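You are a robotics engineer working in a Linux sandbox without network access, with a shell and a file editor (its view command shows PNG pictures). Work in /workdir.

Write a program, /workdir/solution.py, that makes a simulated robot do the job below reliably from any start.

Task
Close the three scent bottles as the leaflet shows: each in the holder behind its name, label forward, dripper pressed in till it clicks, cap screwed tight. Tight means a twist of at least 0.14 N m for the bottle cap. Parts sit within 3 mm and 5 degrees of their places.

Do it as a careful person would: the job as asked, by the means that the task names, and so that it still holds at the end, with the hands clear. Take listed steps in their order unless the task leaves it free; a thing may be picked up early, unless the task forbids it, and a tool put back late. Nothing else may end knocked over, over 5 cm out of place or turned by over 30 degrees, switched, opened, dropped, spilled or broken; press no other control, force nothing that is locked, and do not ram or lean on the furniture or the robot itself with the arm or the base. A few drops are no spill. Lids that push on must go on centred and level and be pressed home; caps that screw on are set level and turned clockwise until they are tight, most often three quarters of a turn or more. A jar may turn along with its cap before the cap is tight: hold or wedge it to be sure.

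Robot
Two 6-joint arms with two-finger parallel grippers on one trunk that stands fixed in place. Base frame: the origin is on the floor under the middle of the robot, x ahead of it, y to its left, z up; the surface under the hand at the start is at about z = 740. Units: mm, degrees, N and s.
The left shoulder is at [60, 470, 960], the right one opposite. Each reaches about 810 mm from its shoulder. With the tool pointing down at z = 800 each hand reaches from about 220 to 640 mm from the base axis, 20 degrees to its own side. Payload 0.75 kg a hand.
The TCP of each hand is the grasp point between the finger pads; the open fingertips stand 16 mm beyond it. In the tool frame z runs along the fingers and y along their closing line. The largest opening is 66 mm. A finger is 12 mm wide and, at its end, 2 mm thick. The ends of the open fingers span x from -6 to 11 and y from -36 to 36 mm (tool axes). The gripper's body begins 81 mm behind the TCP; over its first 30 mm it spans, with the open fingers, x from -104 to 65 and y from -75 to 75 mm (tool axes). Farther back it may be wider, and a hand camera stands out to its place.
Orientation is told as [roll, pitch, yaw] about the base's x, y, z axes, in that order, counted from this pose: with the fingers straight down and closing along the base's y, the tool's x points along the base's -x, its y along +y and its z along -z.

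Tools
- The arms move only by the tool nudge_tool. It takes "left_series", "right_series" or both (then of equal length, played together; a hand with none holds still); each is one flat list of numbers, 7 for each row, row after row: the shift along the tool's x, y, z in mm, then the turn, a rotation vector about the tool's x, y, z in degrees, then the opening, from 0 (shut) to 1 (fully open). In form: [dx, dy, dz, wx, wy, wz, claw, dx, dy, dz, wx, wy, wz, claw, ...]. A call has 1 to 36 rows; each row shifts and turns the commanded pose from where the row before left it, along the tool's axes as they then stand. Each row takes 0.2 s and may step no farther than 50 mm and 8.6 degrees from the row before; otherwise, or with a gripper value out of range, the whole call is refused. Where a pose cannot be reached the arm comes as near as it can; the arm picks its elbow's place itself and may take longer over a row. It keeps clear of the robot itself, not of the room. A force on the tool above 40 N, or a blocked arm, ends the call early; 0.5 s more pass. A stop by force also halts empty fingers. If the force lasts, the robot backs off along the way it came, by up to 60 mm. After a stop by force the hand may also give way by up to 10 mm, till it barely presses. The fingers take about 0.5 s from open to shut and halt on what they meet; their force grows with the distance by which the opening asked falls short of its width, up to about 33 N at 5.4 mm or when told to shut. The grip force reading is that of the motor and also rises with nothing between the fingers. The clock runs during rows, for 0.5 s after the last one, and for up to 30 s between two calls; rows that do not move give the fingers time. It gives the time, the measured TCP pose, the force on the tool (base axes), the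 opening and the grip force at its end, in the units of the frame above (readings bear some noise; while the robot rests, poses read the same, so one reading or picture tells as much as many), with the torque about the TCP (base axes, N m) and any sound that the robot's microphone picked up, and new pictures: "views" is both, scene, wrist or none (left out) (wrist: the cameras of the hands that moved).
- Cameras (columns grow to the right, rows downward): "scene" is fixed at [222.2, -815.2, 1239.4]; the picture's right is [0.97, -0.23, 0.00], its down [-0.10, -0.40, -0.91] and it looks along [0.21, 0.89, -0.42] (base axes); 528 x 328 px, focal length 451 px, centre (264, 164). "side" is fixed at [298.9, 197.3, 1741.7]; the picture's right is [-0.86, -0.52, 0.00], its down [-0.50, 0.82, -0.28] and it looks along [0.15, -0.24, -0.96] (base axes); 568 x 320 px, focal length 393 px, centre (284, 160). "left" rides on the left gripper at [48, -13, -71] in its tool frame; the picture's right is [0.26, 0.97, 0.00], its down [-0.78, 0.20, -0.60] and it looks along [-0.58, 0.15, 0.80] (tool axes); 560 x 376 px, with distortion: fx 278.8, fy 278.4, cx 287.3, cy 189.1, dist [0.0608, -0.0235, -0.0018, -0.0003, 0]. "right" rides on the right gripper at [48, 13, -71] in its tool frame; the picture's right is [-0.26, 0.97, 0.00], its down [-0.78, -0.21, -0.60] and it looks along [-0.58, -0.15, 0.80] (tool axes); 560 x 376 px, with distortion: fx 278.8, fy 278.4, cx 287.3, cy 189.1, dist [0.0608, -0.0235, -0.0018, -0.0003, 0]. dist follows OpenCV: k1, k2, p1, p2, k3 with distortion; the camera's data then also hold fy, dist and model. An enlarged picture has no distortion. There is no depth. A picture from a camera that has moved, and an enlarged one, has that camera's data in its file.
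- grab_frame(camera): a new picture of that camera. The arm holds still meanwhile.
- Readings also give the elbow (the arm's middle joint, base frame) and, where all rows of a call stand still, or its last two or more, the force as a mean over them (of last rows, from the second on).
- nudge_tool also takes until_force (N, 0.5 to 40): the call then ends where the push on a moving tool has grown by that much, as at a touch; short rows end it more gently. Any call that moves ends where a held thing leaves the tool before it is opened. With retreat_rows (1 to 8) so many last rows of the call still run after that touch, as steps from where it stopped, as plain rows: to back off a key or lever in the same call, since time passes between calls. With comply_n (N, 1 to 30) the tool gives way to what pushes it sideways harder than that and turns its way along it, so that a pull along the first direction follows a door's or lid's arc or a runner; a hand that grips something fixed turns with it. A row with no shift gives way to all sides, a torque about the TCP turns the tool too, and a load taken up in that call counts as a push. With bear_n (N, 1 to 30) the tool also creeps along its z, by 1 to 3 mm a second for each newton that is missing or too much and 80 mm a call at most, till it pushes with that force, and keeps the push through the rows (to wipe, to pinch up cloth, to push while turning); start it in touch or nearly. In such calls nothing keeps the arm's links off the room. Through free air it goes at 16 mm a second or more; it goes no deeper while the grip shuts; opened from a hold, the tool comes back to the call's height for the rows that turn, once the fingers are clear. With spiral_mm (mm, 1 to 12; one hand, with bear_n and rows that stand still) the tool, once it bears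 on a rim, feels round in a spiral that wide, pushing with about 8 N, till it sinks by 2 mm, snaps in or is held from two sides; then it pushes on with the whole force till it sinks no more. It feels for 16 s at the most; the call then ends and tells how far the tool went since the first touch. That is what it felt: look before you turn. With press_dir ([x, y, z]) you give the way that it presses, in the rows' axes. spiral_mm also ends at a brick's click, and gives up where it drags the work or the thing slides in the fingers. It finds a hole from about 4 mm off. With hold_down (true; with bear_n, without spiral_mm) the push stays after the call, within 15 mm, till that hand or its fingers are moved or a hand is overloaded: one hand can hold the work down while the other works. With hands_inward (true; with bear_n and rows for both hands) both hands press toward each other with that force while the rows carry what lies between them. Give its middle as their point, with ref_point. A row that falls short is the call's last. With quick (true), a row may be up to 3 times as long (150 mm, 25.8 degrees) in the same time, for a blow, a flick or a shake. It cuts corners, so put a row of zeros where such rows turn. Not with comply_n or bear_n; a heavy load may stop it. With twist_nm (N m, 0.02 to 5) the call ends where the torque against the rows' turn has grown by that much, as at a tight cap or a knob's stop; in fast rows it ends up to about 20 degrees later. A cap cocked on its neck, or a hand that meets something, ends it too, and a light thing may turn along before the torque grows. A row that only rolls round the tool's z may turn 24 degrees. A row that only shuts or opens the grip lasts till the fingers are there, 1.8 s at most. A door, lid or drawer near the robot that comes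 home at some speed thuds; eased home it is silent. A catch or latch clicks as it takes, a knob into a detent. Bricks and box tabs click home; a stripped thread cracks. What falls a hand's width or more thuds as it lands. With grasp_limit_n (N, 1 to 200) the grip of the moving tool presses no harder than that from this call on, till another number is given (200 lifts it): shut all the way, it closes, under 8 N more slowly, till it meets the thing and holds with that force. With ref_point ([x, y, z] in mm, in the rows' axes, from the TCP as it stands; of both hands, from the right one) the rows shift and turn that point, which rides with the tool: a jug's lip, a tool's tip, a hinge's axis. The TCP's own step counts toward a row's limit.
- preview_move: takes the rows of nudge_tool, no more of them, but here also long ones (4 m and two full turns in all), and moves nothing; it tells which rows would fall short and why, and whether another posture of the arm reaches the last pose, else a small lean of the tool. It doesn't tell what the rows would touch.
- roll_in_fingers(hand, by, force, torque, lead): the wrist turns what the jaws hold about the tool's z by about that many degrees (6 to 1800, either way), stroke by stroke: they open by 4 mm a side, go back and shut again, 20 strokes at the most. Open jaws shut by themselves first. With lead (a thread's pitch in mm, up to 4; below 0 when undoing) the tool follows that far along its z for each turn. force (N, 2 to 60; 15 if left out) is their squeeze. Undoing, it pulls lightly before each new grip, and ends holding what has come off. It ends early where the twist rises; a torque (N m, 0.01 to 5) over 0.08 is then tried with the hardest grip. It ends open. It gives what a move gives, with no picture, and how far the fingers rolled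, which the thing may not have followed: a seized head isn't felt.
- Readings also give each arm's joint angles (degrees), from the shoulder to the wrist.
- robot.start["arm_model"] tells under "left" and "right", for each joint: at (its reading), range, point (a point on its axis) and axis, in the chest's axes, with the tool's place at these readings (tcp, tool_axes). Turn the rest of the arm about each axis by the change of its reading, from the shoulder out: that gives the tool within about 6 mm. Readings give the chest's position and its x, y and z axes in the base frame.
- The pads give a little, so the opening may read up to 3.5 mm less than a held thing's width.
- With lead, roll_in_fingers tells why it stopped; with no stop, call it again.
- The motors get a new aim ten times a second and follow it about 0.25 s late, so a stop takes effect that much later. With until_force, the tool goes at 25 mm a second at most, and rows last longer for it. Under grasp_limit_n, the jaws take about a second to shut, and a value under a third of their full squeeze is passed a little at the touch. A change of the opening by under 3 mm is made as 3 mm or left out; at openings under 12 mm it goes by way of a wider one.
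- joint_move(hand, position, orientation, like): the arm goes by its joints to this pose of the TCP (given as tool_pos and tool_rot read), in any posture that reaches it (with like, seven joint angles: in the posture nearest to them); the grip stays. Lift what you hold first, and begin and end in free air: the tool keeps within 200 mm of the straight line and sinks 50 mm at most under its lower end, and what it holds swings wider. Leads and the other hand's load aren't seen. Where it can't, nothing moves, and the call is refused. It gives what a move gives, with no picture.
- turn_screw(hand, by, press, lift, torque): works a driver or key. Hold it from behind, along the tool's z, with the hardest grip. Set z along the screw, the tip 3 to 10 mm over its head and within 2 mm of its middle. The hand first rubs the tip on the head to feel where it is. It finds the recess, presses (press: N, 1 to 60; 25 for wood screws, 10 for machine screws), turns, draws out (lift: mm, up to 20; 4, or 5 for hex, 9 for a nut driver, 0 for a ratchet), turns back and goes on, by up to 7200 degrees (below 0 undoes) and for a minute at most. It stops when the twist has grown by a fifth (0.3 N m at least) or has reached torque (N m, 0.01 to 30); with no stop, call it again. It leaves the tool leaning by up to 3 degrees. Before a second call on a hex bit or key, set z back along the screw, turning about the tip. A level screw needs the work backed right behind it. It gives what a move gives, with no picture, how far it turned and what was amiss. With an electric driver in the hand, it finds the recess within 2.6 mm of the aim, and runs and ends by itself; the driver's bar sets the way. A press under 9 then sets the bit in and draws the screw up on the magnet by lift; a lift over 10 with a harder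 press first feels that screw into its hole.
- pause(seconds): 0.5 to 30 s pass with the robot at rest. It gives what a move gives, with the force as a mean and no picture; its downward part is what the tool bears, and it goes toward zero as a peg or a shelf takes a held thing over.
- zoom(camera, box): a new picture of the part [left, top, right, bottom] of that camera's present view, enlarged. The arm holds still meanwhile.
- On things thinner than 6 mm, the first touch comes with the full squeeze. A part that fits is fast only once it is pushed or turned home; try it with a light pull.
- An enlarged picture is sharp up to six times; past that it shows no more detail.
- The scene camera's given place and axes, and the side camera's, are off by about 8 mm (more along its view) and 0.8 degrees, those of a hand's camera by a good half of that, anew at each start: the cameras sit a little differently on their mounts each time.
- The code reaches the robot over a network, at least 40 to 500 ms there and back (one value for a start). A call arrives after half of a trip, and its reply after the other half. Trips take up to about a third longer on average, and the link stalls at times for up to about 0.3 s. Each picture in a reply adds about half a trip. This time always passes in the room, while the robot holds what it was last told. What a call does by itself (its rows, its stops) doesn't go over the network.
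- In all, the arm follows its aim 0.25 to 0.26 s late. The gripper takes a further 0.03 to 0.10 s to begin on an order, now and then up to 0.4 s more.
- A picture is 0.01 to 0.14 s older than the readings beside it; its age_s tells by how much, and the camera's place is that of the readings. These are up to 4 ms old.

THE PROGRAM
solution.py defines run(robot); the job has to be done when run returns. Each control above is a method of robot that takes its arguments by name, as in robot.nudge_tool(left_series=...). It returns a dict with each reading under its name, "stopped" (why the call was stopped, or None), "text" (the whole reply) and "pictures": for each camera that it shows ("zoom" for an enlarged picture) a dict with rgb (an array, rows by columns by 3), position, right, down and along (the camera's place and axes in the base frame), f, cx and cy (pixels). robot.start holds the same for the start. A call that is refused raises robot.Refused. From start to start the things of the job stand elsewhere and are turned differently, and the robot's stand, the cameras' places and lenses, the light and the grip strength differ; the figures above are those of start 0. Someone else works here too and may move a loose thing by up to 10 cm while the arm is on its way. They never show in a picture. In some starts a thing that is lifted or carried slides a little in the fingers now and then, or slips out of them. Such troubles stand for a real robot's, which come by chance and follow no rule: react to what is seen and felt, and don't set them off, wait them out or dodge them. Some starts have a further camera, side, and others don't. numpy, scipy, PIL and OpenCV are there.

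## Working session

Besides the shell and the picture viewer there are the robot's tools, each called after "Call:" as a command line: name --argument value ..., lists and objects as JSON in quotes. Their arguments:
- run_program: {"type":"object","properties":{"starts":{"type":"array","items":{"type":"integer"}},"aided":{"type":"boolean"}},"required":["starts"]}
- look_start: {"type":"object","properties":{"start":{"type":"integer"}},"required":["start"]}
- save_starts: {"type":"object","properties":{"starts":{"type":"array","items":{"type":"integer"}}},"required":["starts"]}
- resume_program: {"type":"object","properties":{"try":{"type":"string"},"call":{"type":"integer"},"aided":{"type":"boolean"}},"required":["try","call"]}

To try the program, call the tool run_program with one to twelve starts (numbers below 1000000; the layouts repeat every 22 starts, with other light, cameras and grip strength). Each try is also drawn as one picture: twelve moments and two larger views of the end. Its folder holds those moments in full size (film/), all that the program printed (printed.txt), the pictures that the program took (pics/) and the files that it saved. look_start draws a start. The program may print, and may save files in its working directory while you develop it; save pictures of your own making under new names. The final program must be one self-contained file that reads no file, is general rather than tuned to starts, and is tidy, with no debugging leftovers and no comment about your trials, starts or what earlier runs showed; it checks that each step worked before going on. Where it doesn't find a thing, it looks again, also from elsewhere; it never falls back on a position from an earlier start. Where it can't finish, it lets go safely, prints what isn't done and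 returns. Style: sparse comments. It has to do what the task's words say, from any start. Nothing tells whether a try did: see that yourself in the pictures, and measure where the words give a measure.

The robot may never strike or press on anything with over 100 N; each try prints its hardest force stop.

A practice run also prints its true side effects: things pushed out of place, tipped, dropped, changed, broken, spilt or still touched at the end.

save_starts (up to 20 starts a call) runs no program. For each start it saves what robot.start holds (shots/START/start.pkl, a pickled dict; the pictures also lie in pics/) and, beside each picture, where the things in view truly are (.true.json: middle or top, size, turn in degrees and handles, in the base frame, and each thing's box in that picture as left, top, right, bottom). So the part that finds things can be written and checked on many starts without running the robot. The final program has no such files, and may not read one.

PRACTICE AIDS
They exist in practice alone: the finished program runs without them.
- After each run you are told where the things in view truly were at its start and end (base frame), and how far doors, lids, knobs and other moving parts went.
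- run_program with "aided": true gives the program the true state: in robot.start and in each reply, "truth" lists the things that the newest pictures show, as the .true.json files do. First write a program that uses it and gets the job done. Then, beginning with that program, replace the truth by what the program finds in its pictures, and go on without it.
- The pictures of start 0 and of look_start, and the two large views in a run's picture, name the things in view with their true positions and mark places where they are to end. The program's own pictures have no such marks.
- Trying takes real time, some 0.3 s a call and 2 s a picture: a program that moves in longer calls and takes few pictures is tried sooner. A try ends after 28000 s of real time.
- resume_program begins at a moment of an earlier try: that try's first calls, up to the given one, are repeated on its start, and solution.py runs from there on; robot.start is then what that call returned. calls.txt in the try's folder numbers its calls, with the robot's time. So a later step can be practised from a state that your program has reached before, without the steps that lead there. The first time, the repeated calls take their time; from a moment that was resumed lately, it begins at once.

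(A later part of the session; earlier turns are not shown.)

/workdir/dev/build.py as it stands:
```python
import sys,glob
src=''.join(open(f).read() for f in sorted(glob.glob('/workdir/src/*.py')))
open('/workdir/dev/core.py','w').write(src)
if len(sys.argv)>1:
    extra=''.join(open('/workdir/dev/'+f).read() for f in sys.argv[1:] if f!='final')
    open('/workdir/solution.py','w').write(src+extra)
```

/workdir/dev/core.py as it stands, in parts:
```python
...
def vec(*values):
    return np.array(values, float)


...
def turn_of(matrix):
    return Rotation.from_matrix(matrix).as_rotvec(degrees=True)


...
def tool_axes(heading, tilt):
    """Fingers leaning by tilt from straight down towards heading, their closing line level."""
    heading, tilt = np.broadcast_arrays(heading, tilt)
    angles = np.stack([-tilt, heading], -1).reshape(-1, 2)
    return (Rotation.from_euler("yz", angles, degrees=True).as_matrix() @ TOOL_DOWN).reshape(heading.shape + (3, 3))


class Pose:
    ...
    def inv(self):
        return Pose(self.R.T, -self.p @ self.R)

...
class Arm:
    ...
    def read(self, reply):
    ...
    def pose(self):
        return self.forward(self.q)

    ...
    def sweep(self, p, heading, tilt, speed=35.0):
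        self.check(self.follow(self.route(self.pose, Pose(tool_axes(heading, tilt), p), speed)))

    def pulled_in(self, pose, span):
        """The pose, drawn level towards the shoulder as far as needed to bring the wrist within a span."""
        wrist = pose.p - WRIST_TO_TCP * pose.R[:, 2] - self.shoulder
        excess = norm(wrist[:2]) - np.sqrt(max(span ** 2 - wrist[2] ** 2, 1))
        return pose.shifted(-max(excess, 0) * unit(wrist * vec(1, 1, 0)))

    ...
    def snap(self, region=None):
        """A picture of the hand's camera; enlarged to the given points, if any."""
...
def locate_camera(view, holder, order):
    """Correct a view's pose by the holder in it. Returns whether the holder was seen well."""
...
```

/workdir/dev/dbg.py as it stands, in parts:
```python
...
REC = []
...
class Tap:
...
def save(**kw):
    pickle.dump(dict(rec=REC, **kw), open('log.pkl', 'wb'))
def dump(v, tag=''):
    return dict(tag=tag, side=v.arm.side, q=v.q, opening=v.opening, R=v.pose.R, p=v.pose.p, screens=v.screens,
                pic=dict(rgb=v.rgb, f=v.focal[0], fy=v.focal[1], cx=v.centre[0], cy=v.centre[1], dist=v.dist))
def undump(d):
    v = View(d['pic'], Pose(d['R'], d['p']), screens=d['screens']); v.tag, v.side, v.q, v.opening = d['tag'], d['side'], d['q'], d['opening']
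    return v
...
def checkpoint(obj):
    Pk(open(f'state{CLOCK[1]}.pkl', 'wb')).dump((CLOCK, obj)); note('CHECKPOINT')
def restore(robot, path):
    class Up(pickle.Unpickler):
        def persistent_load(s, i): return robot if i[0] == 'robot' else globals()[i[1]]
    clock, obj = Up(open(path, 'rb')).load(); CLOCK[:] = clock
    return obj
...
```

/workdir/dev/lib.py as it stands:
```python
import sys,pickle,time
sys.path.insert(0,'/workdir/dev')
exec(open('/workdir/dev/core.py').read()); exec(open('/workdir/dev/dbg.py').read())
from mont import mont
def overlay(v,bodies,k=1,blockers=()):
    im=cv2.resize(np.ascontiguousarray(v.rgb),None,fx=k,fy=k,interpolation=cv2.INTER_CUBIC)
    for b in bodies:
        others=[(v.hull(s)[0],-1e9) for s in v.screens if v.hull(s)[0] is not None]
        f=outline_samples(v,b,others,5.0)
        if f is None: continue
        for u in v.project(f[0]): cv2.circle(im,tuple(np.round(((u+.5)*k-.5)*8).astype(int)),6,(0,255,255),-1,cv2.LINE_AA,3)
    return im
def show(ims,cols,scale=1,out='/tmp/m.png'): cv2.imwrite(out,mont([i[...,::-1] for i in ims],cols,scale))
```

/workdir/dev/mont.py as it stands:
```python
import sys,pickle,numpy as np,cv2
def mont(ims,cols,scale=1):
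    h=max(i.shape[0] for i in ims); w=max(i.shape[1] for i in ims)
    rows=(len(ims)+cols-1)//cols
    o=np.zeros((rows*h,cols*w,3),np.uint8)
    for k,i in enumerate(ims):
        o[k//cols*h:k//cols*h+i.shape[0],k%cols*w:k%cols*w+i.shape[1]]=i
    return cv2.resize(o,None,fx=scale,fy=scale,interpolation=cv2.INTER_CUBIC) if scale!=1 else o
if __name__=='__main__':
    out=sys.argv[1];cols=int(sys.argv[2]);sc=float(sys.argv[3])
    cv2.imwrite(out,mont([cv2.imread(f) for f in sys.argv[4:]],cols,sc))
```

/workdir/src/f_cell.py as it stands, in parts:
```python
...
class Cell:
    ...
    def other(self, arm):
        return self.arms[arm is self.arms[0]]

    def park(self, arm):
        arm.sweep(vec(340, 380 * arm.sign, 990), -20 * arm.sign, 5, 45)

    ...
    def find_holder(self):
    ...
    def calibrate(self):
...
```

View /tmp/m.png

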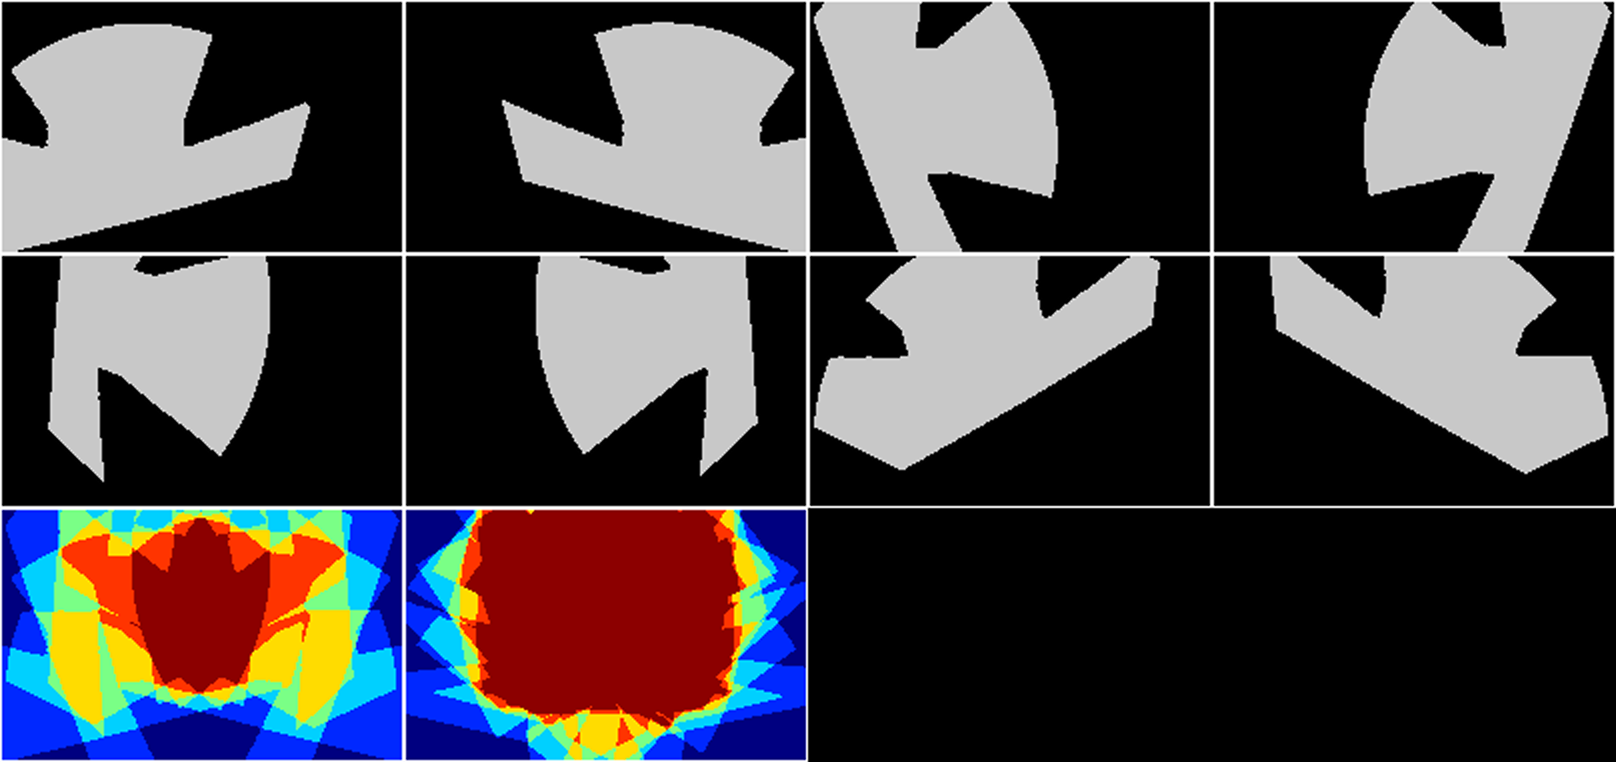

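```bash
cd /workdir && python3 - <<'EOF'
s=open('src/f_cell.py').read()
s=s.replace("arm.sweep(vec(340, 380 * arm.sign, 990), -20 * arm.sign, 5, 45)","arm.sweep(vec(340, 420 * arm.sign, 990), -20 * arm.sign, 5, 50)")
open('src/f_cell.py','w').write(s)
EOF
cat > dev/t9.py <<'EOF'
SURVEY_VIEWS=((590,300,940,-105,20),(470,330,1010,-90,0),(330,110,1040,0,-10),(330,290,1030,-60,0))
def run(robot):
    robot=Tap(robot);out=[];fixed=[];c=Cell(robot)
    try:
        c.find_holder();c.calibrate()
        out=[dump(v,'calib') for v in c.views]
        for arm in c.arms[::-1]:
            c.park(c.other(arm))
            for x,y,z,h,t in SURVEY_VIEWS:
                T=arm.pulled_in(Pose(tool_axes(h*arm.sign,t),(x,c.holder.pose.p[1]+y*arm.sign,z)),575)
                arm.sweep(T.p,h*arm.sign,t,45);out.append(dump(arm.snap(),'survey'))
        c.park(arm)
        for n in robot.start['pictures']:
            if n not in('left','right'): fixed.append(robot.grab_frame(camera=n)['pictures'][n])
        c.views=[];checkpoint(c)
    except Exception: traceback.print_exc(file=__import__('sys').stdout)
    save(views=out,fixed=fixed,holder=(c.holder.pose.R,c.holder.pose.p),order=c.order,truth=[t for r in REC for t in r[2].get('truth') or []],errors=[a.error for a in c.arms])
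EOF
python3 dev/build.py dbg.py x1.py t9.py
```

```text
(no output)
```

Call:
run_program --starts '[22,23,24,25,26,27,28,29,30,31,32,33]' --aided true

```text
start 22: the program ran to its end; ended at 137 s after 81 calls; force stops 0; side effects: none; picture: runs/017_start22/film.png
truly, at the start (base frame, mm): spearmint scent bottle middle [539.0, 193.0, 788.0], turned -77.0 degrees; eucalyptus scent bottle middle [631.0, 71.0, 788.0], turned -12.0 degrees; rosemary scent bottle middle [351.0, 125.0, 788.0], turned -63.0 degrees; dripper middle [405.0, -26.0, 752.0], turned -77.0 degrees; bottle cap middle [388.0, -213.0, 755.0], turned 76.0 degrees; dripper middle [344.0, -68.0, 752.0], turned 115.0 degrees; bottle cap middle [554.0, -212.0, 755.0], turned 72.0 degrees; dripper middle [489.0, -237.0, 752.0], turned 102.0 degrees; bottle cap middle [507.0, -283.0, 755.0], turned 104.0 degrees; notched rail middle [423.0, 355.0, 750.0], turned -90.0 degrees; notched rail middle [475.0, 355.0, 750.0], turned -90.0 degrees; foot cup middle [448.0, -410.0, 752.0], turned -86.0 degrees; square tube middle [618.0, -330.0, 790.0], turned -87.0 degrees
truly, at the end (base frame, mm): spearmint scent bottle middle [539.0, 193.0, 788.0], turned -77.0 degrees; eucalyptus scent bottle middle [631.0, 71.0, 788.0], turned -12.0 degrees; rosemary scent bottle middle [351.0, 125.0, 788.0], turned -63.0 degrees; dripper middle [405.0, -26.0, 752.0], turned -77.0 degrees; bottle cap middle [388.0, -213.0, 755.0], turned 76.0 degrees; dripper middle [344.0, -68.0, 752.0], turned 115.0 degrees; bottle cap middle [554.0, -212.0, 755.0], turned 72.0 degrees; dripper middle [489.0, -237.0, 752.0], turned 102.0 degrees; bottle cap middle [507.0, -283.0, 755.0], turned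 104.0 degrees; foot cup middle [448.0, -410.0, 752.0], turned -86.0 degrees; notched rail middle [423.0, 355.0, 750.0], turned -90.0 degrees; light slat middle [448.0, 478.0, 749.0], turned 0.0 degrees; light slat middle [448.0, 526.0, 749.0], turned 0.0 degrees; notched rail middle [475.0, 355.0, 750.0], turned -90.0 degrees; dark slat middle [448.0, 574.0, 749.0], turned 0.0 degrees; pattern screen middle [543.0, -395.0, 750.0], turned -96.0 degrees
[88s #52] calibration [0.95 0.48 1.13 0.74 1.26 2.39 1.63 0.87 0.95 0.7  0.84 0.91 1.32 5.22 1.68 1.17] [537.54 -33.65 740.  ] 0.02 [ -0.86  -0.22  -0.11   3.7    1.14   2.01  -0.02  -0.05   0.03   0.38  -0.89   0.01   0.41   1.33  -6.81   0.25  -0.56  -0.05   5.35  -0.42 -11.34   0.49  -0.9   -0.36] [ 0.84 -1.24 -0.47 -2.35  1.48 -1.49 -0.   -0.    0.05 -0.96  0.07  0.01 -0.41 -1.33 -6.62 -0.21 -0.08 -0.34  0.58 -1.92 -6.34  0.95  0.07  0.1 ]
[136s #81] CHECKPOINT

start 23: the program ran to its end; ended at 126 s after 81 calls; force stops 0; side effects: none; picture: runs/017_start23/film.png
truly, at the start (base frame, mm): spearmint scent bottle middle [544.0, 81.0, 788.0], turned -74.0 degrees; eucalyptus scent bottle middle [617.0, 36.0, 788.0], turned -96.0 degrees; rosemary scent bottle middle [396.0, -74.0, 788.0], turned -65.0 degrees; dripper middle [422.0, -140.0, 752.0], turned 75.0 degrees; bottle cap middle [382.0, -209.0, 755.0], turned 73.0 degrees; dripper middle [433.0, -219.0, 752.0], turned 75.0 degrees; bottle cap middle [476.0, -274.0, 755.0], turned -91.0 degrees; dripper middle [404.0, -329.0, 752.0], turned 77.0 degrees; bottle cap middle [553.0, -373.0, 755.0], turned 124.0 degrees; foot cup middle [448.0, -510.0, 752.0], turned -86.0 degrees; pattern screen middle [543.0, -495.0, 750.0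], turned -96.0 degrees; square tube middle [618.0, -430.0, 790.0], turned -87.0 degrees; notched rail middle [423.0, 255.0, 750.0], turned -90.0 degrees; notched rail middle [475.0, 255.0, 750.0], turned -90.0 degrees; guide lid middle [448.0, -740.0, 748.0], turned -95.0 degrees; light slat middle [448.0, 378.0, 749.0], turned 0.0 degrees
truly, at the end (base frame, mm): spearmint scent bottle middle [544.0, 81.0, 788.0], turned -74.0 degrees; eucalyptus scent bottle middle [617.0, 36.0, 788.0], turned -96.0 degrees; rosemary scent bottle middle [396.0, -74.0, 788.0], turned -65.0 degrees; dripper middle [422.0, -140.0, 752.0], turned 75.0 degrees; bottle cap middle [382.0, -209.0, 755.0], turned 73.0 degrees; dripper middle [433.0, -219.0, 752.0], turned 75.0 degrees; bottle cap middle [476.0, -274.0, 755.0], turned -91.0 degrees; dripper middle [404.0, -329.0, 752.0], turned 77.0 degrees; bottle cap middle [553.0, -373.0, 755.0], turned 124.0 degrees; light slat middle [448.0, 426.0, 749.0], turned 0.0 degrees; light slat middle [448.0, 378.0, 749.0], turned 0.0 degrees; dark slat middle [448.0, 474.0, 749.0], turned 0.0 degrees; foot cup middle [448.0, -510.0, 752.0], turned -86.0 degrees; notched rail middle [423.0, 255.0, 750.0], turned -90.0 degrees; pattern screen middle [543.0, -495.0, 750.0], turned -96.0 degrees; notched rail middle [475.0, 255.0, 750.0], turned -90.0 degrees
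[80s #52] calibration [0.26 1.54 0.33 0.47 0.77 0.48 0.47 0.47 0.36 0.66 0.62 0.8  0.62 0.59 0.84] [ 539.68 -132.64  740.  ] -0.29 [ 1.09  0.35 -0.43 -2.81 -0.53  2.61 -0.04  0.09  0.05  0.51 -0.75 -0.02 -0.11 -2.45 -3.49  0.07  0.03 -0.01  2.1  -0.38 -0.65  0.11  0.39  0.73] [ 0.62  0.11  0.06 -2.76  0.52 -0.88 -0.01  0.01 -0.15 -0.64 -0.85  0.01  0.11  2.45 -3.45  0.2  -0.57  0.19  3.18 -6.13 -4.84  0.34 -0.    0.2 ]
[125s #81] CHECKPOINT

start 24: the program ran to its end; ended at 147 s after 81 calls; force stops 0; side effects: none; picture: runs/017_start24/film.png
truly, at the start (base frame, mm): spearmint scent bottle middle [511.0, 173.0, 788.0], turned -116.0 degrees; eucalyptus scent bottle middle [610.0, 182.0, 788.0], turned -42.0 degrees; rosemary scent bottle middle [345.0, 64.0, 788.0], turned -99.0 degrees; dripper middle [388.0, -30.0, 752.0], turned 106.0 degrees; bottle cap middle [461.0, -263.0, 755.0], turned 77.0 degrees; dripper middle [441.0, -68.0, 752.0], turned 16.0 degrees; bottle cap middle [537.0, -215.0, 755.0], turned 94.0 degrees; dripper middle [439.0, -208.0, 752.0], turned -171.0 degrees; bottle cap middle [609.0, -241.0, 755.0], turned 75.0 degrees; notched rail middle [423.0, 355.0, 750.0], turned -90.0 degrees; notched rail middle [475.0, 355.0, 750.0], turned -90.0 degrees; foot cup middle [448.0, -410.0, 752.0], turned -86.0 degrees; square tube middle [618.0, -330.0, 790.0], turned -87.0 degrees; pattern screen middle [543.0, -395.0, 750.0], turned -96.0 degrees
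truly, at the end (base frame, mm): spearmint scent bottle middle [511.0, 173.0, 788.0], turned -116.0 degrees; eucalyptus scent bottle middle [610.0, 182.0, 788.0], turned -42.0 degrees; rosemary scent bottle middle [345.0, 64.0, 788.0], turned -99.0 degrees; dripper middle [388.0, -30.0, 752.0], turned 106.0 degrees; bottle cap middle [461.0, -263.0, 755.0], turned 77.0 degrees; dripper middle [441.0, -68.0, 752.0], turned 16.0 degrees; bottle cap middle [537.0, -215.0, 755.0], turned 94.0 degrees; dripper middle [439.0, -208.0, 752.0], turned -171.0 degrees; bottle cap middle [609.0, -241.0, 755.0], turned 75.0 degrees; notched rail middle [423.0, 355.0, 750.0], turned -90.0 degrees; light slat middle [448.0, 478.0, 749.0], turned 0.0 degrees; foot cup middle [448.0, -410.0, 752.0], turned -86.0 degrees; notched rail middle [475.0, 355.0, 750.0], turned -90.0 degrees; light slat middle [448.0, 526.0, 749.0], turned 0.0 degrees; dark slat middle [448.0, 574.0, 749.0], turned 0.0 degrees; pattern screen middle [543.0, -395.0, 750.0], turned -96.0 degrees
[94s #52] calibration [1.63 1.27 1.06 0.6  0.94 2.65 1.71 1.44 1.76 1.92 2.13 2.02 2.37 1.98 1.32 1.86] [549.08  -4.76 740.  ] 1.6 [ -1.65  -0.26   0.42  -0.59   0.28  -0.89   0.01   0.03  -0.     0.44  -0.8    0.02  -2.79   8.71  -3.13  -0.01  -0.54   0.04  10.06  -1.16 -10.54   0.21   0.18   0.03] [ 1.35  1.21  0.04 -0.9  -0.65 -1.89 -0.12 -0.03  0.06 -0.33 -0.58  0.02 16.46 15.45 -1.01 -0.22  0.06 -0.09 -1.72  1.5  -5.09 -0.47  0.03  0.21]
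[146s #81] CHECKPOINT

start 25: the program ran to its end; ended at 119 s after 81 calls; force stops 0; side effects: none; picture: runs/017_start25/film.png
truly, at the start (base frame, mm): spearmint scent bottle middle [429.0, 78.0, 788.0], turned -62.0 degrees; eucalyptus scent bottle middle [600.0, 175.0, 788.0], turned -12.0 degrees; rosemary scent bottle middle [494.0, 169.0, 788.0], turned -116.0 degrees; dripper middle [383.0, -17.0, 752.0], turned 106.0 degrees; bottle cap middle [571.0, -266.0, 755.0], turned 86.0 degrees; dripper middle [428.0, -104.0, 752.0], turned 116.0 degrees; bottle cap middle [524.0, -257.0, 755.0], turned 87.0 degrees; dripper middle [420.0, -163.0, 752.0], turned 53.0 degrees; bottle cap middle [598.0, -187.0, 755.0], turned 122.0 degrees; foot cup middle [448.0, -410.0, 752.0], turned -86.0 degrees; square tube middle [618.0, -330.0, 790.0], turned -87.0 degrees; pattern screen middle [543.0, -395.0, 750.0], turned -96.0 degrees; notched rail middle [423.0, 355.0, 750.0], turned -90.0 degrees; notched rail middle [475.0, 355.0, 750.0], turned -90.0 degrees
truly, at the end (base frame, mm): spearmint scent bottle middle [429.0, 78.0, 788.0], turned -62.0 degrees; eucalyptus scent bottle middle [600.0, 175.0, 788.0], turned -12.0 degrees; rosemary scent bottle middle [494.0, 169.0, 788.0], turned -116.0 degrees; dripper middle [383.0, -17.0, 752.0], turned 106.0 degrees; bottle cap middle [571.0, -266.0, 755.0], turned 86.0 degrees; dripper middle [428.0, -104.0, 752.0], turned 116.0 degrees; bottle cap middle [524.0, -257.0, 755.0], turned 87.0 degrees; dripper middle [420.0, -163.0, 752.0], turned 53.0 degrees; bottle cap middle [598.0, -187.0, 755.0], turned 122.0 degrees; foot cup middle [448.0, -410.0, 752.0], turned -86.0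 degrees; notched rail middle [423.0, 355.0, 750.0], turned -90.0 degrees; light slat middle [448.0, 478.0, 749.0], turned 0.0 degrees; notched rail middle [475.0, 355.0, 750.0], turned -90.0 degrees; light slat middle [448.0, 526.0, 749.0], turned 0.0 degrees; dark slat middle [448.0, 574.0, 749.0], turned 0.0 degrees; pattern screen middle [543.0, -395.0, 750.0], turned -96.0 degrees
[77s #52] calibration [0.46 0.46 0.52 0.21 0.69 0.61 0.77 0.42 0.75 0.41 0.79 0.44 0.47 1.67 1.06 0.26] [540.43 -29.46 740.  ] -0.07 [ 0.69  0.04 -0.35 -1.79 -0.35  4.91 -0.02  0.07 -0.12  0.42 -0.8  -0.01 -0.19 -0.32 -5.74  0.54 -0.07  0.05  2.45 -5.79 -0.94  0.   -0.13  0.13] [-0.1  -0.09  0.25  0.55 -0.51 -1.74  0.    0.03 -0.11 -0.18 -1.02 -0.    0.19  0.32 -5.06  0.08  0.13 -0.17  5.8   5.23 -6.52 -0.06  0.23  0.6 ]
[119s #81] CHECKPOINT

start 26: the program ran to its end; ended at 125 s after 81 calls; force stops 0; side effects: none; picture: runs/017_start26/film.png
truly, at the start (base frame, mm): spearmint scent bottle middle [528.0, 110.0, 788.0], turned 165.0 degrees; eucalyptus scent bottle middle [621.0, 31.0, 788.0], turned -61.0 degrees; rosemary scent bottle middle [396.0, 48.0, 788.0], turned 132.0 degrees; dripper middle [413.0, -63.0, 752.0], turned 113.0 degrees; bottle cap middle [613.0, -206.0, 755.0], turned 108.0 degrees; dripper middle [447.0, -150.0, 752.0], turned 115.0 degrees; bottle cap middle [540.0, -321.0, 755.0], turned 92.0 degrees; dripper middle [404.0, -152.0, 752.0], turned 73.0 degrees; bottle cap middle [601.0, -307.0, 755.0], turned 80.0 degrees; square tube middle [618.0, -380.0, 790.0], turned -87.0 degrees; foot cup middle [448.0, -460.0, 752.0], turned -86.0 degrees; pattern screen middle [543.0, -445.0, 750.0], turned -96.0 degrees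; notched rail middle [423.0, 305.0, 750.0], turned -90.0 degrees; notched rail middle [475.0, 305.0, 750.0], turned -90.0 degrees
truly, at the end (base frame, mm): spearmint scent bottle middle [528.0, 110.0, 788.0], turned 165.0 degrees; eucalyptus scent bottle middle [621.0, 31.0, 788.0], turned -61.0 degrees; rosemary scent bottle middle [396.0, 48.0, 788.0], turned 132.0 degrees; dripper middle [413.0, -63.0, 752.0], turned 113.0 degrees; bottle cap middle [613.0, -206.0, 755.0], turned 108.0 degrees; dripper middle [447.0, -150.0, 752.0], turned 115.0 degrees; bottle cap middle [540.0, -321.0, 755.0], turned 92.0 degrees; dripper middle [404.0, -152.0, 752.0], turned 73.0 degrees; bottle cap middle [601.0, -307.0, 755.0], turned 80.0 degrees; light slat middle [448.0, 428.0, 749.0], turned 0.0 degrees; foot cup middle [448.0, -460.0, 752.0], turned -86.0 degrees; light slat middle [448.0, 476.0, 749.0], turned 0.0 degrees; notched rail middle [423.0, 305.0, 750.0], turned -90.0 degrees; dark slat middle [448.0, 524.0, 749.0], turned 0.0 degrees; notched rail middle [475.0, 305.0, 750.0], turned -90.0 degrees; pattern screen middle [543.0, -445.0, 750.0], turned -96.0 degrees
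[79s #52] calibration [0.51 1.25 0.4  0.7  1.36 1.   0.71 0.7  0.44 0.72 0.43 0.77 2.28 0.86 0.46] [545.7  -78.01 740.  ] 0.5 [-1.47 -0.5  -0.16  3.3  -0.38 -4.47 -0.01  0.09 -0.02  0.33 -0.68  0.02  0.51  0.46 -4.45  0.02 -0.34 -0.19 -8.95  3.47  3.78  0.51 -0.44  0.31] [ 0.68 -0.35 -0.47 -0.86 -1.9   0.11 -0.01  0.01 -0.16 -0.29 -0.36  0.01 -0.51 -0.46 -5.78  0.03 -0.46  0.28 -4.62  1.97  3.77  0.48  0.04  0.31]
[125s #81] CHECKPOINT

start 27: the program ran to its end; ended at 132 s after 81 calls; force stops 0; side effects: none; picture: runs/017_start27/film.png
truly, at the start (base frame, mm): spearmint scent bottle middle [424.0, 8.0, 788.0], turned -71.0 degrees; eucalyptus scent bottle middle [557.0, 208.0, 788.0], turned 138.0 degrees; rosemary scent bottle middle [438.0, 82.0, 788.0], turned -116.0 degrees; dripper middle [405.0, -77.0, 752.0], turned -70.0 degrees; bottle cap middle [468.0, -279.0, 755.0], turned 138.0 degrees; dripper middle [455.0, -137.0, 752.0], turned 109.0 degrees; bottle cap middle [518.0, -223.0, 755.0], turned 95.0 degrees; dripper middle [348.0, -122.0, 752.0], turned -144.0 degrees; bottle cap middle [586.0, -191.0, 755.0], turned 110.0 degrees; foot cup middle [448.0, -410.0, 752.0], turned -86.0 degrees; notched rail middle [423.0, 355.0, 750.0], turned -90.0 degrees; square tube middle [618.0, -330.0, 790.0], turned -87.0 degrees; notched rail middle [475.0, 355.0, 750.0], turned -90.0 degrees; pattern screen middle [543.0, -395.0, 750.0], turned -96.0 degrees
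truly, at the end (base frame, mm): spearmint scent bottle middle [424.0, 8.0, 788.0], turned -71.0 degrees; eucalyptus scent bottle middle [557.0, 208.0, 788.0], turned 138.0 degrees; rosemary scent bottle middle [438.0, 82.0, 788.0], turned -116.0 degrees; dripper middle [405.0, -77.0, 752.0], turned -70.0 degrees; bottle cap middle [468.0, -279.0, 755.0], turned 138.0 degrees; dripper middle [455.0, -137.0, 752.0], turned 109.0 degrees; bottle cap middle [518.0, -223.0, 755.0], turned 95.0 degrees; dripper middle [348.0, -122.0, 752.0], turned -144.0 degrees; bottle cap middle [586.0, -191.0, 755.0], turned 110.0 degrees; notched rail middle [423.0, 355.0, 750.0], turned -90.0 degrees; foot cup middle [448.0, -410.0, 752.0], turned -86.0 degrees; light slat middle [448.0, 478.0, 749.0], turned 0.0 degrees; notched rail middle [475.0, 355.0, 750.0], turned -90.0 degrees; light slat middle [448.0, 526.0, 749.0], turned 0.0 degrees; dark slat middle [448.0, 574.0, 749.0], turned 0.0 degrees; pattern screen middle [543.0, -395.0, 750.0], turned -96.0 degrees
[84s #52] calibration [0.86 0.29 0.75 0.67 1.21 0.56 0.64 0.63 0.74 1.26 0.77 1.01 1.14 1.17 0.64] [537.8  -29.51 740.  ] 0.12 [-0.19 -0.02 -0.07  0.83  0.96  0.35 -0.01 -0.03 -0.08  0.21 -0.72  0.   -0.06  1.49 -5.   -0.04  0.5   0.13 -2.55 -2.04 -0.77 -0.06 -0.23  0.  ] [-0.42  0.21  0.27  1.8  -0.37 -2.5  -0.01  0.06 -0.14 -0.31 -1.23 -0.01  0.06 -1.49 -2.97  0.19 -0.08  0.25 -0.21 -4.85  1.57  0.19  0.29  0.29]
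[131s #81] CHECKPOINT

start 28: the program ran to its end; ended at 130 s after 81 calls; force stops 0; side effects: none; picture: runs/017_start28/film.png
truly, at the start (base frame, mm): spearmint scent bottle middle [528.0, 146.0, 788.0], turned -41.0 degrees; eucalyptus scent bottle middle [626.0, 152.0, 788.0], turned -9.0 degrees; rosemary scent bottle middle [439.0, 49.0, 788.0], turned -107.0 degrees; dripper middle [437.0, -69.0, 752.0], turned 91.0 degrees; bottle cap middle [479.0, -250.0, 755.0], turned 120.0 degrees; dripper middle [368.0, -87.0, 752.0], turned -165.0 degrees; bottle cap middle [559.0, -211.0, 755.0], turned 64.0 degrees; dripper middle [301.0, -138.0, 752.0], turned 100.0 degrees; bottle cap middle [614.0, -165.0, 755.0], turned 104.0 degrees; foot cup middle [448.0, -410.0, 752.0], turned -86.0 degrees; square tube middle [618.0, -330.0, 790.0], turned -87.0 degrees; notched rail middle [423.0, 355.0, 750.0], turned -90.0 degrees; pattern screen middle [543.0, -395.0, 750.0], turned -96.0 degrees; notched rail middle [475.0, 355.0, 750.0], turned -90.0 degrees
truly, at the end (base frame, mm): spearmint scent bottle middle [528.0, 146.0, 788.0], turned -41.0 degrees; eucalyptus scent bottle middle [626.0, 152.0, 788.0], turned -9.0 degrees; rosemary scent bottle middle [439.0, 49.0, 788.0], turned -107.0 degrees; dripper middle [437.0, -69.0, 752.0], turned 91.0 degrees; bottle cap middle [479.0, -250.0, 755.0], turned 120.0 degrees; dripper middle [368.0, -87.0, 752.0], turned -165.0 degrees; bottle cap middle [559.0, -211.0, 755.0], turned 64.0 degrees; dripper middle [301.0, -138.0, 752.0], turned 100.0 degrees; bottle cap middle [614.0, -165.0, 755.0], turned 104.0 degrees; notched rail middle [423.0, 355.0, 750.0], turned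 -90.0 degrees; foot cup middle [448.0, -410.0, 752.0], turned -86.0 degrees; light slat middle [448.0, 478.0, 749.0], turned 0.0 degrees; notched rail middle [475.0, 355.0, 750.0], turned -90.0 degrees; light slat middle [448.0, 526.0, 749.0], turned 0.0 degrees; dark slat middle [448.0, 574.0, 749.0], turned 0.0 degrees; pattern screen middle [543.0, -395.0, 750.0], turned -96.0 degrees
[84s #52] calibration [0.69 0.34 0.82 0.84 1.24 1.18 0.27 0.54 0.4  0.41 0.38 0.46 0.88 1.57 1.3  0.7 ] [538.58 -26.76 740.  ] 0.6 [-1.   -0.34  0.55  1.51  1.7   0.02  0.01 -0.05 -0.02  0.12 -0.75  0.01  0.52  0.02 -4.13  0.54  0.07 -0.18  2.83 -1.91 -0.07  0.1  -0.16  0.  ] [ 1.2   0.09  0.14 -1.79 -1.4  -2.7  -0.    0.05 -0.05 -0.4  -1.26  0.02 -0.52 -0.02 -4.84 -0.04 -0.22  0.   -0.97  0.41 -4.36  0.49  0.06  0.3 ]
[129s #81] CHECKPOINT

start 29: the program ran to its end; ended at 144 s after 81 calls; force stops 0; side effects: none; picture: runs/017_start29/film.png
truly, at the start (base frame, mm): spearmint scent bottle middle [535.0, 184.0, 788.0], turned -87.0 degrees; eucalyptus scent bottle middle [629.0, 117.0, 788.0], turned 122.0 degrees; rosemary scent bottle middle [444.0, 172.0, 788.0], turned -51.0 degrees; dripper middle [450.0, -47.0, 752.0], turned 75.0 degrees; bottle cap middle [362.0, -141.0, 755.0], turned 82.0 degrees; dripper middle [410.0, -123.0, 752.0], turned 116.0 degrees; bottle cap middle [614.0, -138.0, 755.0], turned 123.0 degrees; dripper middle [456.0, -209.0, 752.0], turned -20.0 degrees; bottle cap middle [558.0, -220.0, 755.0], turned -145.0 degrees; notched rail middle [423.0, 355.0, 750.0], turned -90.0 degrees
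truly, at the end (base frame, mm): spearmint scent bottle middle [535.0, 184.0, 788.0], turned -87.0 degrees; eucalyptus scent bottle middle [629.0, 117.0, 788.0], turned 122.0 degrees; rosemary scent bottle middle [444.0, 172.0, 788.0], turned -51.0 degrees; dripper middle [450.0, -47.0, 752.0], turned 75.0 degrees; bottle cap middle [362.0, -141.0, 755.0], turned 82.0 degrees; dripper middle [410.0, -123.0, 752.0], turned 116.0 degrees; bottle cap middle [614.0, -138.0, 755.0], turned 123.0 degrees; dripper middle [456.0, -209.0, 752.0], turned -20.0 degrees; bottle cap middle [558.0, -220.0, 755.0], turned -145.0 degrees; notched rail middle [423.0, 355.0, 750.0], turned -90.0 degrees; foot cup middle [448.0, -410.0, 752.0], turned -86.0 degrees; light slat middle [448.0, 478.0, 749.0], turned 0.0 degrees; light slat middle [448.0, 526.0, 749.0], turned 0.0 degrees; notched rail middle [475.0, 355.0, 750.0], turned -90.0 degrees; dark slat middle [448.0, 574.0, 749.0], turned 0.0 degrees; pattern screen middle [543.0, -395.0, 750.0], turned -96.0 degrees
[93s #52] calibration [0.8  0.4  1.08 0.39 0.64 3.15 1.02 0.62 0.71 0.53 0.67 0.42 0.82 2.27 1.32 0.5 ] [539.73 -32.6  740.  ] -0.14 [ 0.44 -0.77 -0.24 -0.1  -0.58 -0.09 -0.02  0.06 -0.14  0.42 -0.23 -0.01 -0.06 -0.05 -6.18  0.32  0.03  0.13  6.04 -2.31 -7.31  0.36 -0.41  0.36] [ 0.21 -0.44 -0.41 -1.12  1.04  1.31 -0.02  0.04 -0.1  -0.53 -0.4   0.    0.06  0.05 -6.01 -0.17 -0.16  0.32  5.92 -1.77 -2.72  0.23  0.04  0.36]
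[143s #81] CHECKPOINT

start 30: the program ran to its end; ended at 133 s after 81 calls; force stops 0; side effects: none; picture: runs/017_start30/film.png
truly, at the start (base frame, mm): spearmint scent bottle middle [523.0, 61.0, 788.0], turned -46.0 degrees; eucalyptus scent bottle middle [640.0, 21.0, 788.0], turned 10.0 degrees; rosemary scent bottle middle [372.0, 48.0, 788.0], turned -102.0 degrees; dripper middle [387.0, -166.0, 752.0], turned 58.0 degrees; bottle cap middle [493.0, -337.0, 755.0], turned 98.0 degrees; dripper middle [379.0, -220.0, 752.0], turned 110.0 degrees; bottle cap middle [558.0, -333.0, 755.0], turned 44.0 degrees; dripper middle [445.0, -346.0, 752.0], turned 118.0 degrees; bottle cap middle [625.0, -300.0, 755.0], turned -6.0 degrees; notched rail middle [423.0, 255.0, 750.0], turned -90.0 degrees; notched rail middle [475.0, 255.0, 750.0], turned -90.0 degrees; foot cup middle [448.0, -510.0, 752.0], turned -86.0 degrees; square tube middle [618.0, -430.0, 790.0], turned -87.0 degrees; pattern screen middle [543.0, -495.0, 750.0], turned -96.0 degrees; light slat middle [448.0, 378.0, 749.0], turned 0.0 degrees; light slat middle [448.0, 426.0, 749.0], turned 0.0 degrees
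truly, at the end (base frame, mm): spearmint scent bottle middle [523.0, 61.0, 788.0], turned -46.0 degrees; eucalyptus scent bottle middle [640.0, 21.0, 788.0], turned 10.0 degrees; rosemary scent bottle middle [372.0, 48.0, 788.0], turned -102.0 degrees; dripper middle [387.0, -166.0, 752.0], turned 58.0 degrees; bottle cap middle [493.0, -337.0, 755.0], turned 98.0 degrees; dripper middle [379.0, -220.0, 752.0], turned 110.0 degrees; bottle cap middle [558.0, -333.0, 755.0], turned 44.0 degrees; dripper middle [445.0, -346.0, 752.0], turned 118.0 degrees; bottle cap middle [625.0, -300.0, 755.0], turned -6.0 degrees; light slat middle [448.0, 426.0, 749.0], turned 0.0 degrees; light slat middle [448.0, 378.0, 749.0], turned 0.0 degrees; dark slat middle [448.0, 474.0, 749.0], turned 0.0 degrees; foot cup middle [448.0, -510.0, 752.0], turned -86.0 degrees; notched rail middle [423.0, 255.0, 750.0], turned -90.0 degrees; notched rail middle [475.0, 255.0, 750.0], turned -90.0 degrees; pattern screen middle [543.0, -495.0, 750.0], turned -96.0 degrees
[84s #52] calibration [0.89 0.29 0.84 0.74 0.32 0.47 0.98 0.87 0.88 0.57 1.33 3.81 1.67 0.69] [ 537.3  -130.15  740.  ] 0.08 [-0.8   0.3  -0.67  2.53  1.45 -3.42 -0.04  0.07  0.04  0.2  -0.55  0.01  0.03  2.38 -3.37  0.07  0.08 -0.35  2.77 -1.88  1.56 -0.1  -0.09  0.23] [-0.66 -1.03 -0.35  2.67  1.31 -0.28  0.01  0.02 -0.05 -0.31 -0.27 -0.01 -0.03 -2.38 -7.65 -0.05  0.32  0.19 -3.91 -1.74 -2.82  0.72 -0.    0.19]
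[132s #81] CHECKPOINT

start 31: the program ran to its end; ended at 147 s after 81 calls; force stops 0; side effects: none; picture: runs/017_start31/film.png
truly, at the start (base frame, mm): spearmint scent bottle middle [531.0, 175.0, 788.0], turned -78.0 degrees; eucalyptus scent bottle middle [601.0, 162.0, 788.0], turned 126.0 degrees; rosemary scent bottle middle [464.0, 204.0, 788.0], turned -80.0 degrees; dripper middle [390.0, -79.0, 752.0], turned 100.0 degrees; bottle cap middle [346.0, -184.0, 755.0], turned -80.0 degrees; dripper middle [457.0, -154.0, 752.0], turned 106.0 degrees; bottle cap middle [532.0, -211.0, 755.0], turned 98.0 degrees; dripper middle [429.0, -236.0, 752.0], turned 27.0 degrees; bottle cap middle [540.0, -275.0, 755.0], turned 121.0 degrees; foot cup middle [448.0, -410.0, 752.0], turned -86.0 degrees; square tube middle [618.0, -330.0, 790.0], turned -87.0 degrees; notched rail middle [423.0, 355.0, 750.0], turned -90.0 degrees; notched rail middle [475.0, 355.0, 750.0], turned -90.0 degrees; scent bottle leaflet middle [764.0, 0.0, 873.0], turned -85.0 degrees
truly, at the end (base frame, mm): spearmint scent bottle middle [531.0, 175.0, 788.0], turned -78.0 degrees; eucalyptus scent bottle middle [601.0, 162.0, 788.0], turned 126.0 degrees; rosemary scent bottle middle [464.0, 204.0, 788.0], turned -80.0 degrees; dripper middle [390.0, -79.0, 752.0], turned 100.0 degrees; bottle cap middle [346.0, -184.0, 755.0], turned -80.0 degrees; dripper middle [457.0, -154.0, 752.0], turned 106.0 degrees; bottle cap middle [532.0, -211.0, 755.0], turned 98.0 degrees; dripper middle [429.0, -236.0, 752.0], turned 27.0 degrees; bottle cap middle [540.0, -275.0, 755.0], turned 121.0 degrees; notched rail middle [423.0, 355.0, 750.0], turned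 -90.0 degrees; foot cup middle [448.0, -410.0, 752.0], turned -86.0 degrees; light slat middle [448.0, 478.0, 749.0], turned 0.0 degrees; notched rail middle [475.0, 355.0, 750.0], turned -90.0 degrees; light slat middle [448.0, 526.0, 749.0], turned 0.0 degrees; dark slat middle [448.0, 574.0, 749.0], turned 0.0 degrees; pattern screen middle [543.0, -395.0, 750.0], turned -96.0 degrees
[94s #52] calibration [0.26 0.47 0.64 0.5  0.86 1.23 0.73 0.54 0.53 0.4  0.85 0.39 1.13 7.09 1.5  0.8 ] [545.36 -27.08 740.  ] 0.29 [ 0.51  0.24 -0.47 -2.2  -0.48 -0.78 -0.03  0.06 -0.03  0.55 -1.08 -0.01  0.12 -0.91 -6.3   0.49  0.27 -0.37  6.24 -2.03 -8.12  0.16 -0.11  0.21] [ 1.   -0.69 -0.79 -1.61 -1.31  1.4  -0.    0.03 -0.18 -0.58 -0.05  0.01 -0.12  0.91 -6.76 -0.57 -0.06  0.58 -1.79 -3.18  6.25  0.58 -0.02  0.36]
[146s #81] CHECKPOINT

start 32: the program ran to its end; ended at 120 s after 81 calls; force stops 0; side effects: none; picture: runs/017_start32/film.png
truly, at the start (base frame, mm): spearmint scent bottle middle [417.0, 75.0, 788.0], turned -85.0 degrees; eucalyptus scent bottle middle [526.0, 157.0, 788.0], turned 11.0 degrees; rosemary scent bottle middle [345.0, 24.0, 788.0], turned -66.0 degrees; dripper middle [438.0, -47.0, 752.0], turned 89.0 degrees; bottle cap middle [452.0, -256.0, 755.0], turned 58.0 degrees; dripper middle [357.0, -63.0, 752.0], turned 103.0 degrees; bottle cap middle [548.0, -239.0, 755.0], turned 78.0 degrees; dripper middle [404.0, -124.0, 752.0], turned 106.0 degrees; bottle cap middle [616.0, -193.0, 755.0], turned 105.0 degrees; foot cup middle [448.0, -410.0, 752.0], turned -86.0 degrees; square tube middle [618.0, -330.0, 790.0], turned -87.0 degrees; pattern screen middle [543.0, -395.0, 750.0], turned -96.0 degrees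; notched rail middle [423.0, 355.0, 750.0], turned -90.0 degrees; notched rail middle [475.0, 355.0, 750.0], turned -90.0 degrees
truly, at the end (base frame, mm): spearmint scent bottle middle [417.0, 75.0, 788.0], turned -85.0 degrees; eucalyptus scent bottle middle [526.0, 157.0, 788.0], turned 11.0 degrees; rosemary scent bottle middle [345.0, 24.0, 788.0], turned -66.0 degrees; dripper middle [438.0, -47.0, 752.0], turned 89.0 degrees; bottle cap middle [452.0, -256.0, 755.0], turned 58.0 degrees; dripper middle [357.0, -63.0, 752.0], turned 103.0 degrees; bottle cap middle [548.0, -239.0, 755.0], turned 78.0 degrees; dripper middle [404.0, -124.0, 752.0], turned 106.0 degrees; bottle cap middle [616.0, -193.0, 755.0], turned 105.0 degrees; foot cup middle [448.0, -410.0, 752.0], turned -86.0 degrees; notched rail middle [423.0, 355.0, 750.0], turned -90.0 degrees; light slat middle [448.0, 478.0, 749.0], turned 0.0 degrees; notched rail middle [475.0, 355.0, 750.0], turned -90.0 degrees; light slat middle [448.0, 526.0, 749.0], turned 0.0 degrees; dark slat middle [448.0, 574.0, 749.0], turned 0.0 degrees; pattern screen middle [543.0, -395.0, 750.0], turned -96.0 degrees
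[77s #52] calibration [0.49 0.67 0.43 0.14 0.9  0.51 0.53 0.71 0.59 0.5  0.41 0.61 0.74 0.58 0.91 0.81] [543.13 -31.12 740.  ] -0.23 [-0.12 -0.34  0.03  0.94 -1.33  1.49 -0.01 -0.01 -0.1   0.16 -0.53  0.   -0.22  1.38 -5.41 -0.25 -0.52  0.04 -2.11 -1.46  1.62  0.06  0.03  0.33] [-1.02 -0.24 -0.17  2.74  0.11  1.17  0.01 -0.   -0.   -0.1  -0.67 -0.01  0.22 -1.38 -5.08 -0.43 -0.26  0.07 -1.45 -5.15  5.79  0.32  0.1   0.18]
[120s #81] CHECKPOINT

start 33: the program ran to its end; ended at 125 s after 81 calls; force stops 0; side effects: none; picture: runs/017_start33/film.png
truly, at the start (base frame, mm): spearmint scent bottle middle [513.0, 164.0, 788.0], turned -94.0 degrees; eucalyptus scent bottle middle [587.0, 149.0, 788.0], turned -94.0 degrees; rosemary scent bottle middle [385.0, 65.0, 788.0], turned -116.0 degrees; dripper middle [402.0, -8.0, 752.0], turned 109.0 degrees; bottle cap middle [496.0, -208.0, 755.0], turned 104.0 degrees; dripper middle [411.0, -137.0, 752.0], turned 73.0 degrees; bottle cap middle [632.0, -138.0, 755.0], turned 65.0 degrees; dripper middle [427.0, -233.0, 752.0], turned -58.0 degrees; bottle cap middle [547.0, -271.0, 755.0], turned 12.0 degrees; foot cup middle [448.0, -410.0, 752.0], turned -86.0 degrees; square tube middle [618.0, -330.0, 790.0], turned -87.0 degrees; notched rail middle [423.0, 355.0, 750.0], turned -90.0 degrees; pattern screen middle [543.0, -395.0, 750.0], turned -96.0 degrees; notched rail middle [475.0, 355.0, 750.0], turned -90.0 degrees
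truly, at the end (base frame, mm): spearmint scent bottle middle [513.0, 164.0, 788.0], turned -94.0 degrees; eucalyptus scent bottle middle [587.0, 149.0, 788.0], turned -94.0 degrees; rosemary scent bottle middle [385.0, 65.0, 788.0], turned -116.0 degrees; dripper middle [402.0, -8.0, 752.0], turned 109.0 degrees; bottle cap middle [496.0, -208.0, 755.0], turned 104.0 degrees; dripper middle [411.0, -137.0, 752.0], turned 73.0 degrees; bottle cap middle [632.0, -138.0, 755.0], turned 65.0 degrees; dripper middle [427.0, -233.0, 752.0], turned -58.0 degrees; bottle cap middle [547.0, -271.0, 755.0], turned 12.0 degrees; foot cup middle [448.0, -410.0, 752.0], turned -86.0 degrees; notched rail middle [423.0, 355.0, 750.0], turned -90.0 degrees; light slat middle [448.0, 478.0, 749.0], turned 0.0 degrees; light slat middle [448.0, 526.0, 749.0], turned 0.0 degrees; notched rail middle [475.0, 355.0, 750.0], turned -90.0 degrees; dark slat middle [448.0, 574.0, 749.0], turned 0.0 degrees; pattern screen middle [543.0, -395.0, 750.0], turned -96.0 degrees
[80s #52] calibration [0.58 0.35 0.89 0.33 0.58 3.08 1.42 0.76 0.97 0.32 1.02 0.94 0.86 6.35 1.2  0.63] [536.49 -35.11 740.  ] -0.64 [ 0.6  -0.23 -0.62  0.47 -0.43  5.82 -0.03  0.09 -0.    0.31 -0.49 -0.01 -0.26  0.94 -5.97  0.56 -0.2  -0.24  4.1  -2.06 -6.59  0.31 -0.06  0.8 ] [-0.47 -1.14 -0.17  0.19  2.32 -0.13 -0.02  0.05 -0.11 -0.62  0.05 -0.01  0.26 -0.94 -5.88 -0.06  0.31  0.17 -3.7   0.34 -1.66  0.51  0.44  0.27]
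[125s #81] CHECKPOINT
```

```bash
cd /workdir; ls runs | tail -12
```

```text
017_start22
017_start23
017_start24
017_start25
017_start26
017_start27
017_start28
017_start29
017_start30
017_start31
017_start32
017_start33
```

```bash
cd /workdir
cat >> dev/lib.py <<'EOF'
class Stub: pass
def load(s,run='017'):
    L=pickle.load(open(f'/workdir/runs/{run}_start{s}/log.pkl','rb'))
    c=restore(Stub(),f'/workdir/runs/{run}_start{s}/state81.pkl')
    vs=[undump(d) for d in L['views']]
    for v in vs: v.arm=c.arms[v.side=='right']
    T={(t['name'],tuple(np.round(np.array(t['centre'])/8))):t for t in L['truth']}
    return c,vs,L,list(T.values())
EOF
cat > dev/cal1.py <<'EOF'
exec(open('/workdir/dev/lib.py').read())
ims=[]
for s in (24,31,33,22):
    c,vs,L,T=load(s)
    for k in (13,5):
        v=vs[k];ims.append(overlay(v,[c.holder]))
        p=v.pose;ok=locate_camera(v,c.holder,c.order);ims.append(overlay(v,[c.holder]))
        d=p.inv()@v.pose;print(s,k,ok,c.holder.match,c.holder.seen,d.p,turn_of(d.R),v.q)
show(ims,4,.85)
EOF
python3 dev/cal1.py
```

```text
24 13 True 0.983739837398374 246 [-0.36 -0.79 -0.19] [-0.27  0.05 -0.28] [  13.6     2.08  130.52   62.7    39.28 -104.28]
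24 5 True 0.9738363686615858 246 [ 2.13 -2.26  1.85] [-0.27 -0.19 -0.35] [   6.35    2.18  130.56   61.26   44.1  -108.92]
31 13 True 0.9743595274523668 246 [-2.35 -5.14  6.31] [-0.56  0.28 -0.04] [  -4.82   -2.19  136.07   58.23   50.4  -115.57]
31 5 True 0.958317662117281 246 [ 0.08 -1.85  0.77] [-0.21  0.01 -0.05] [ 24.02   1.81 130.88  66.3   32.32 -99.87]
33 13 True 0.9714956636481279 246 [-2.22 -5.29  4.72] [-0.56  0.23  0.04] [   3.66   -5.52  139.54   61.23   44.31 -111.37]
33 5 True 0.9693063784587553 246 [ 1.7  -2.69  2.54] [-0.26 -0.19 -0.01] [  17.21   -3.71  137.26   65.98   36.41 -105.1 ]
22 13 True 0.9617705655001548 246 [-1.94 -5.46  3.65] [-0.65  0.22  0.06] [   3.94   -0.58  133.95   60.56   45.13 -110.29]
22 5 True 0.9488802992872549 246 [ 1.23 -3.6   0.99] [-0.41 -0.14 -0.15] [  16.82    0.94  131.73   64.46   36.75 -103.79]
```

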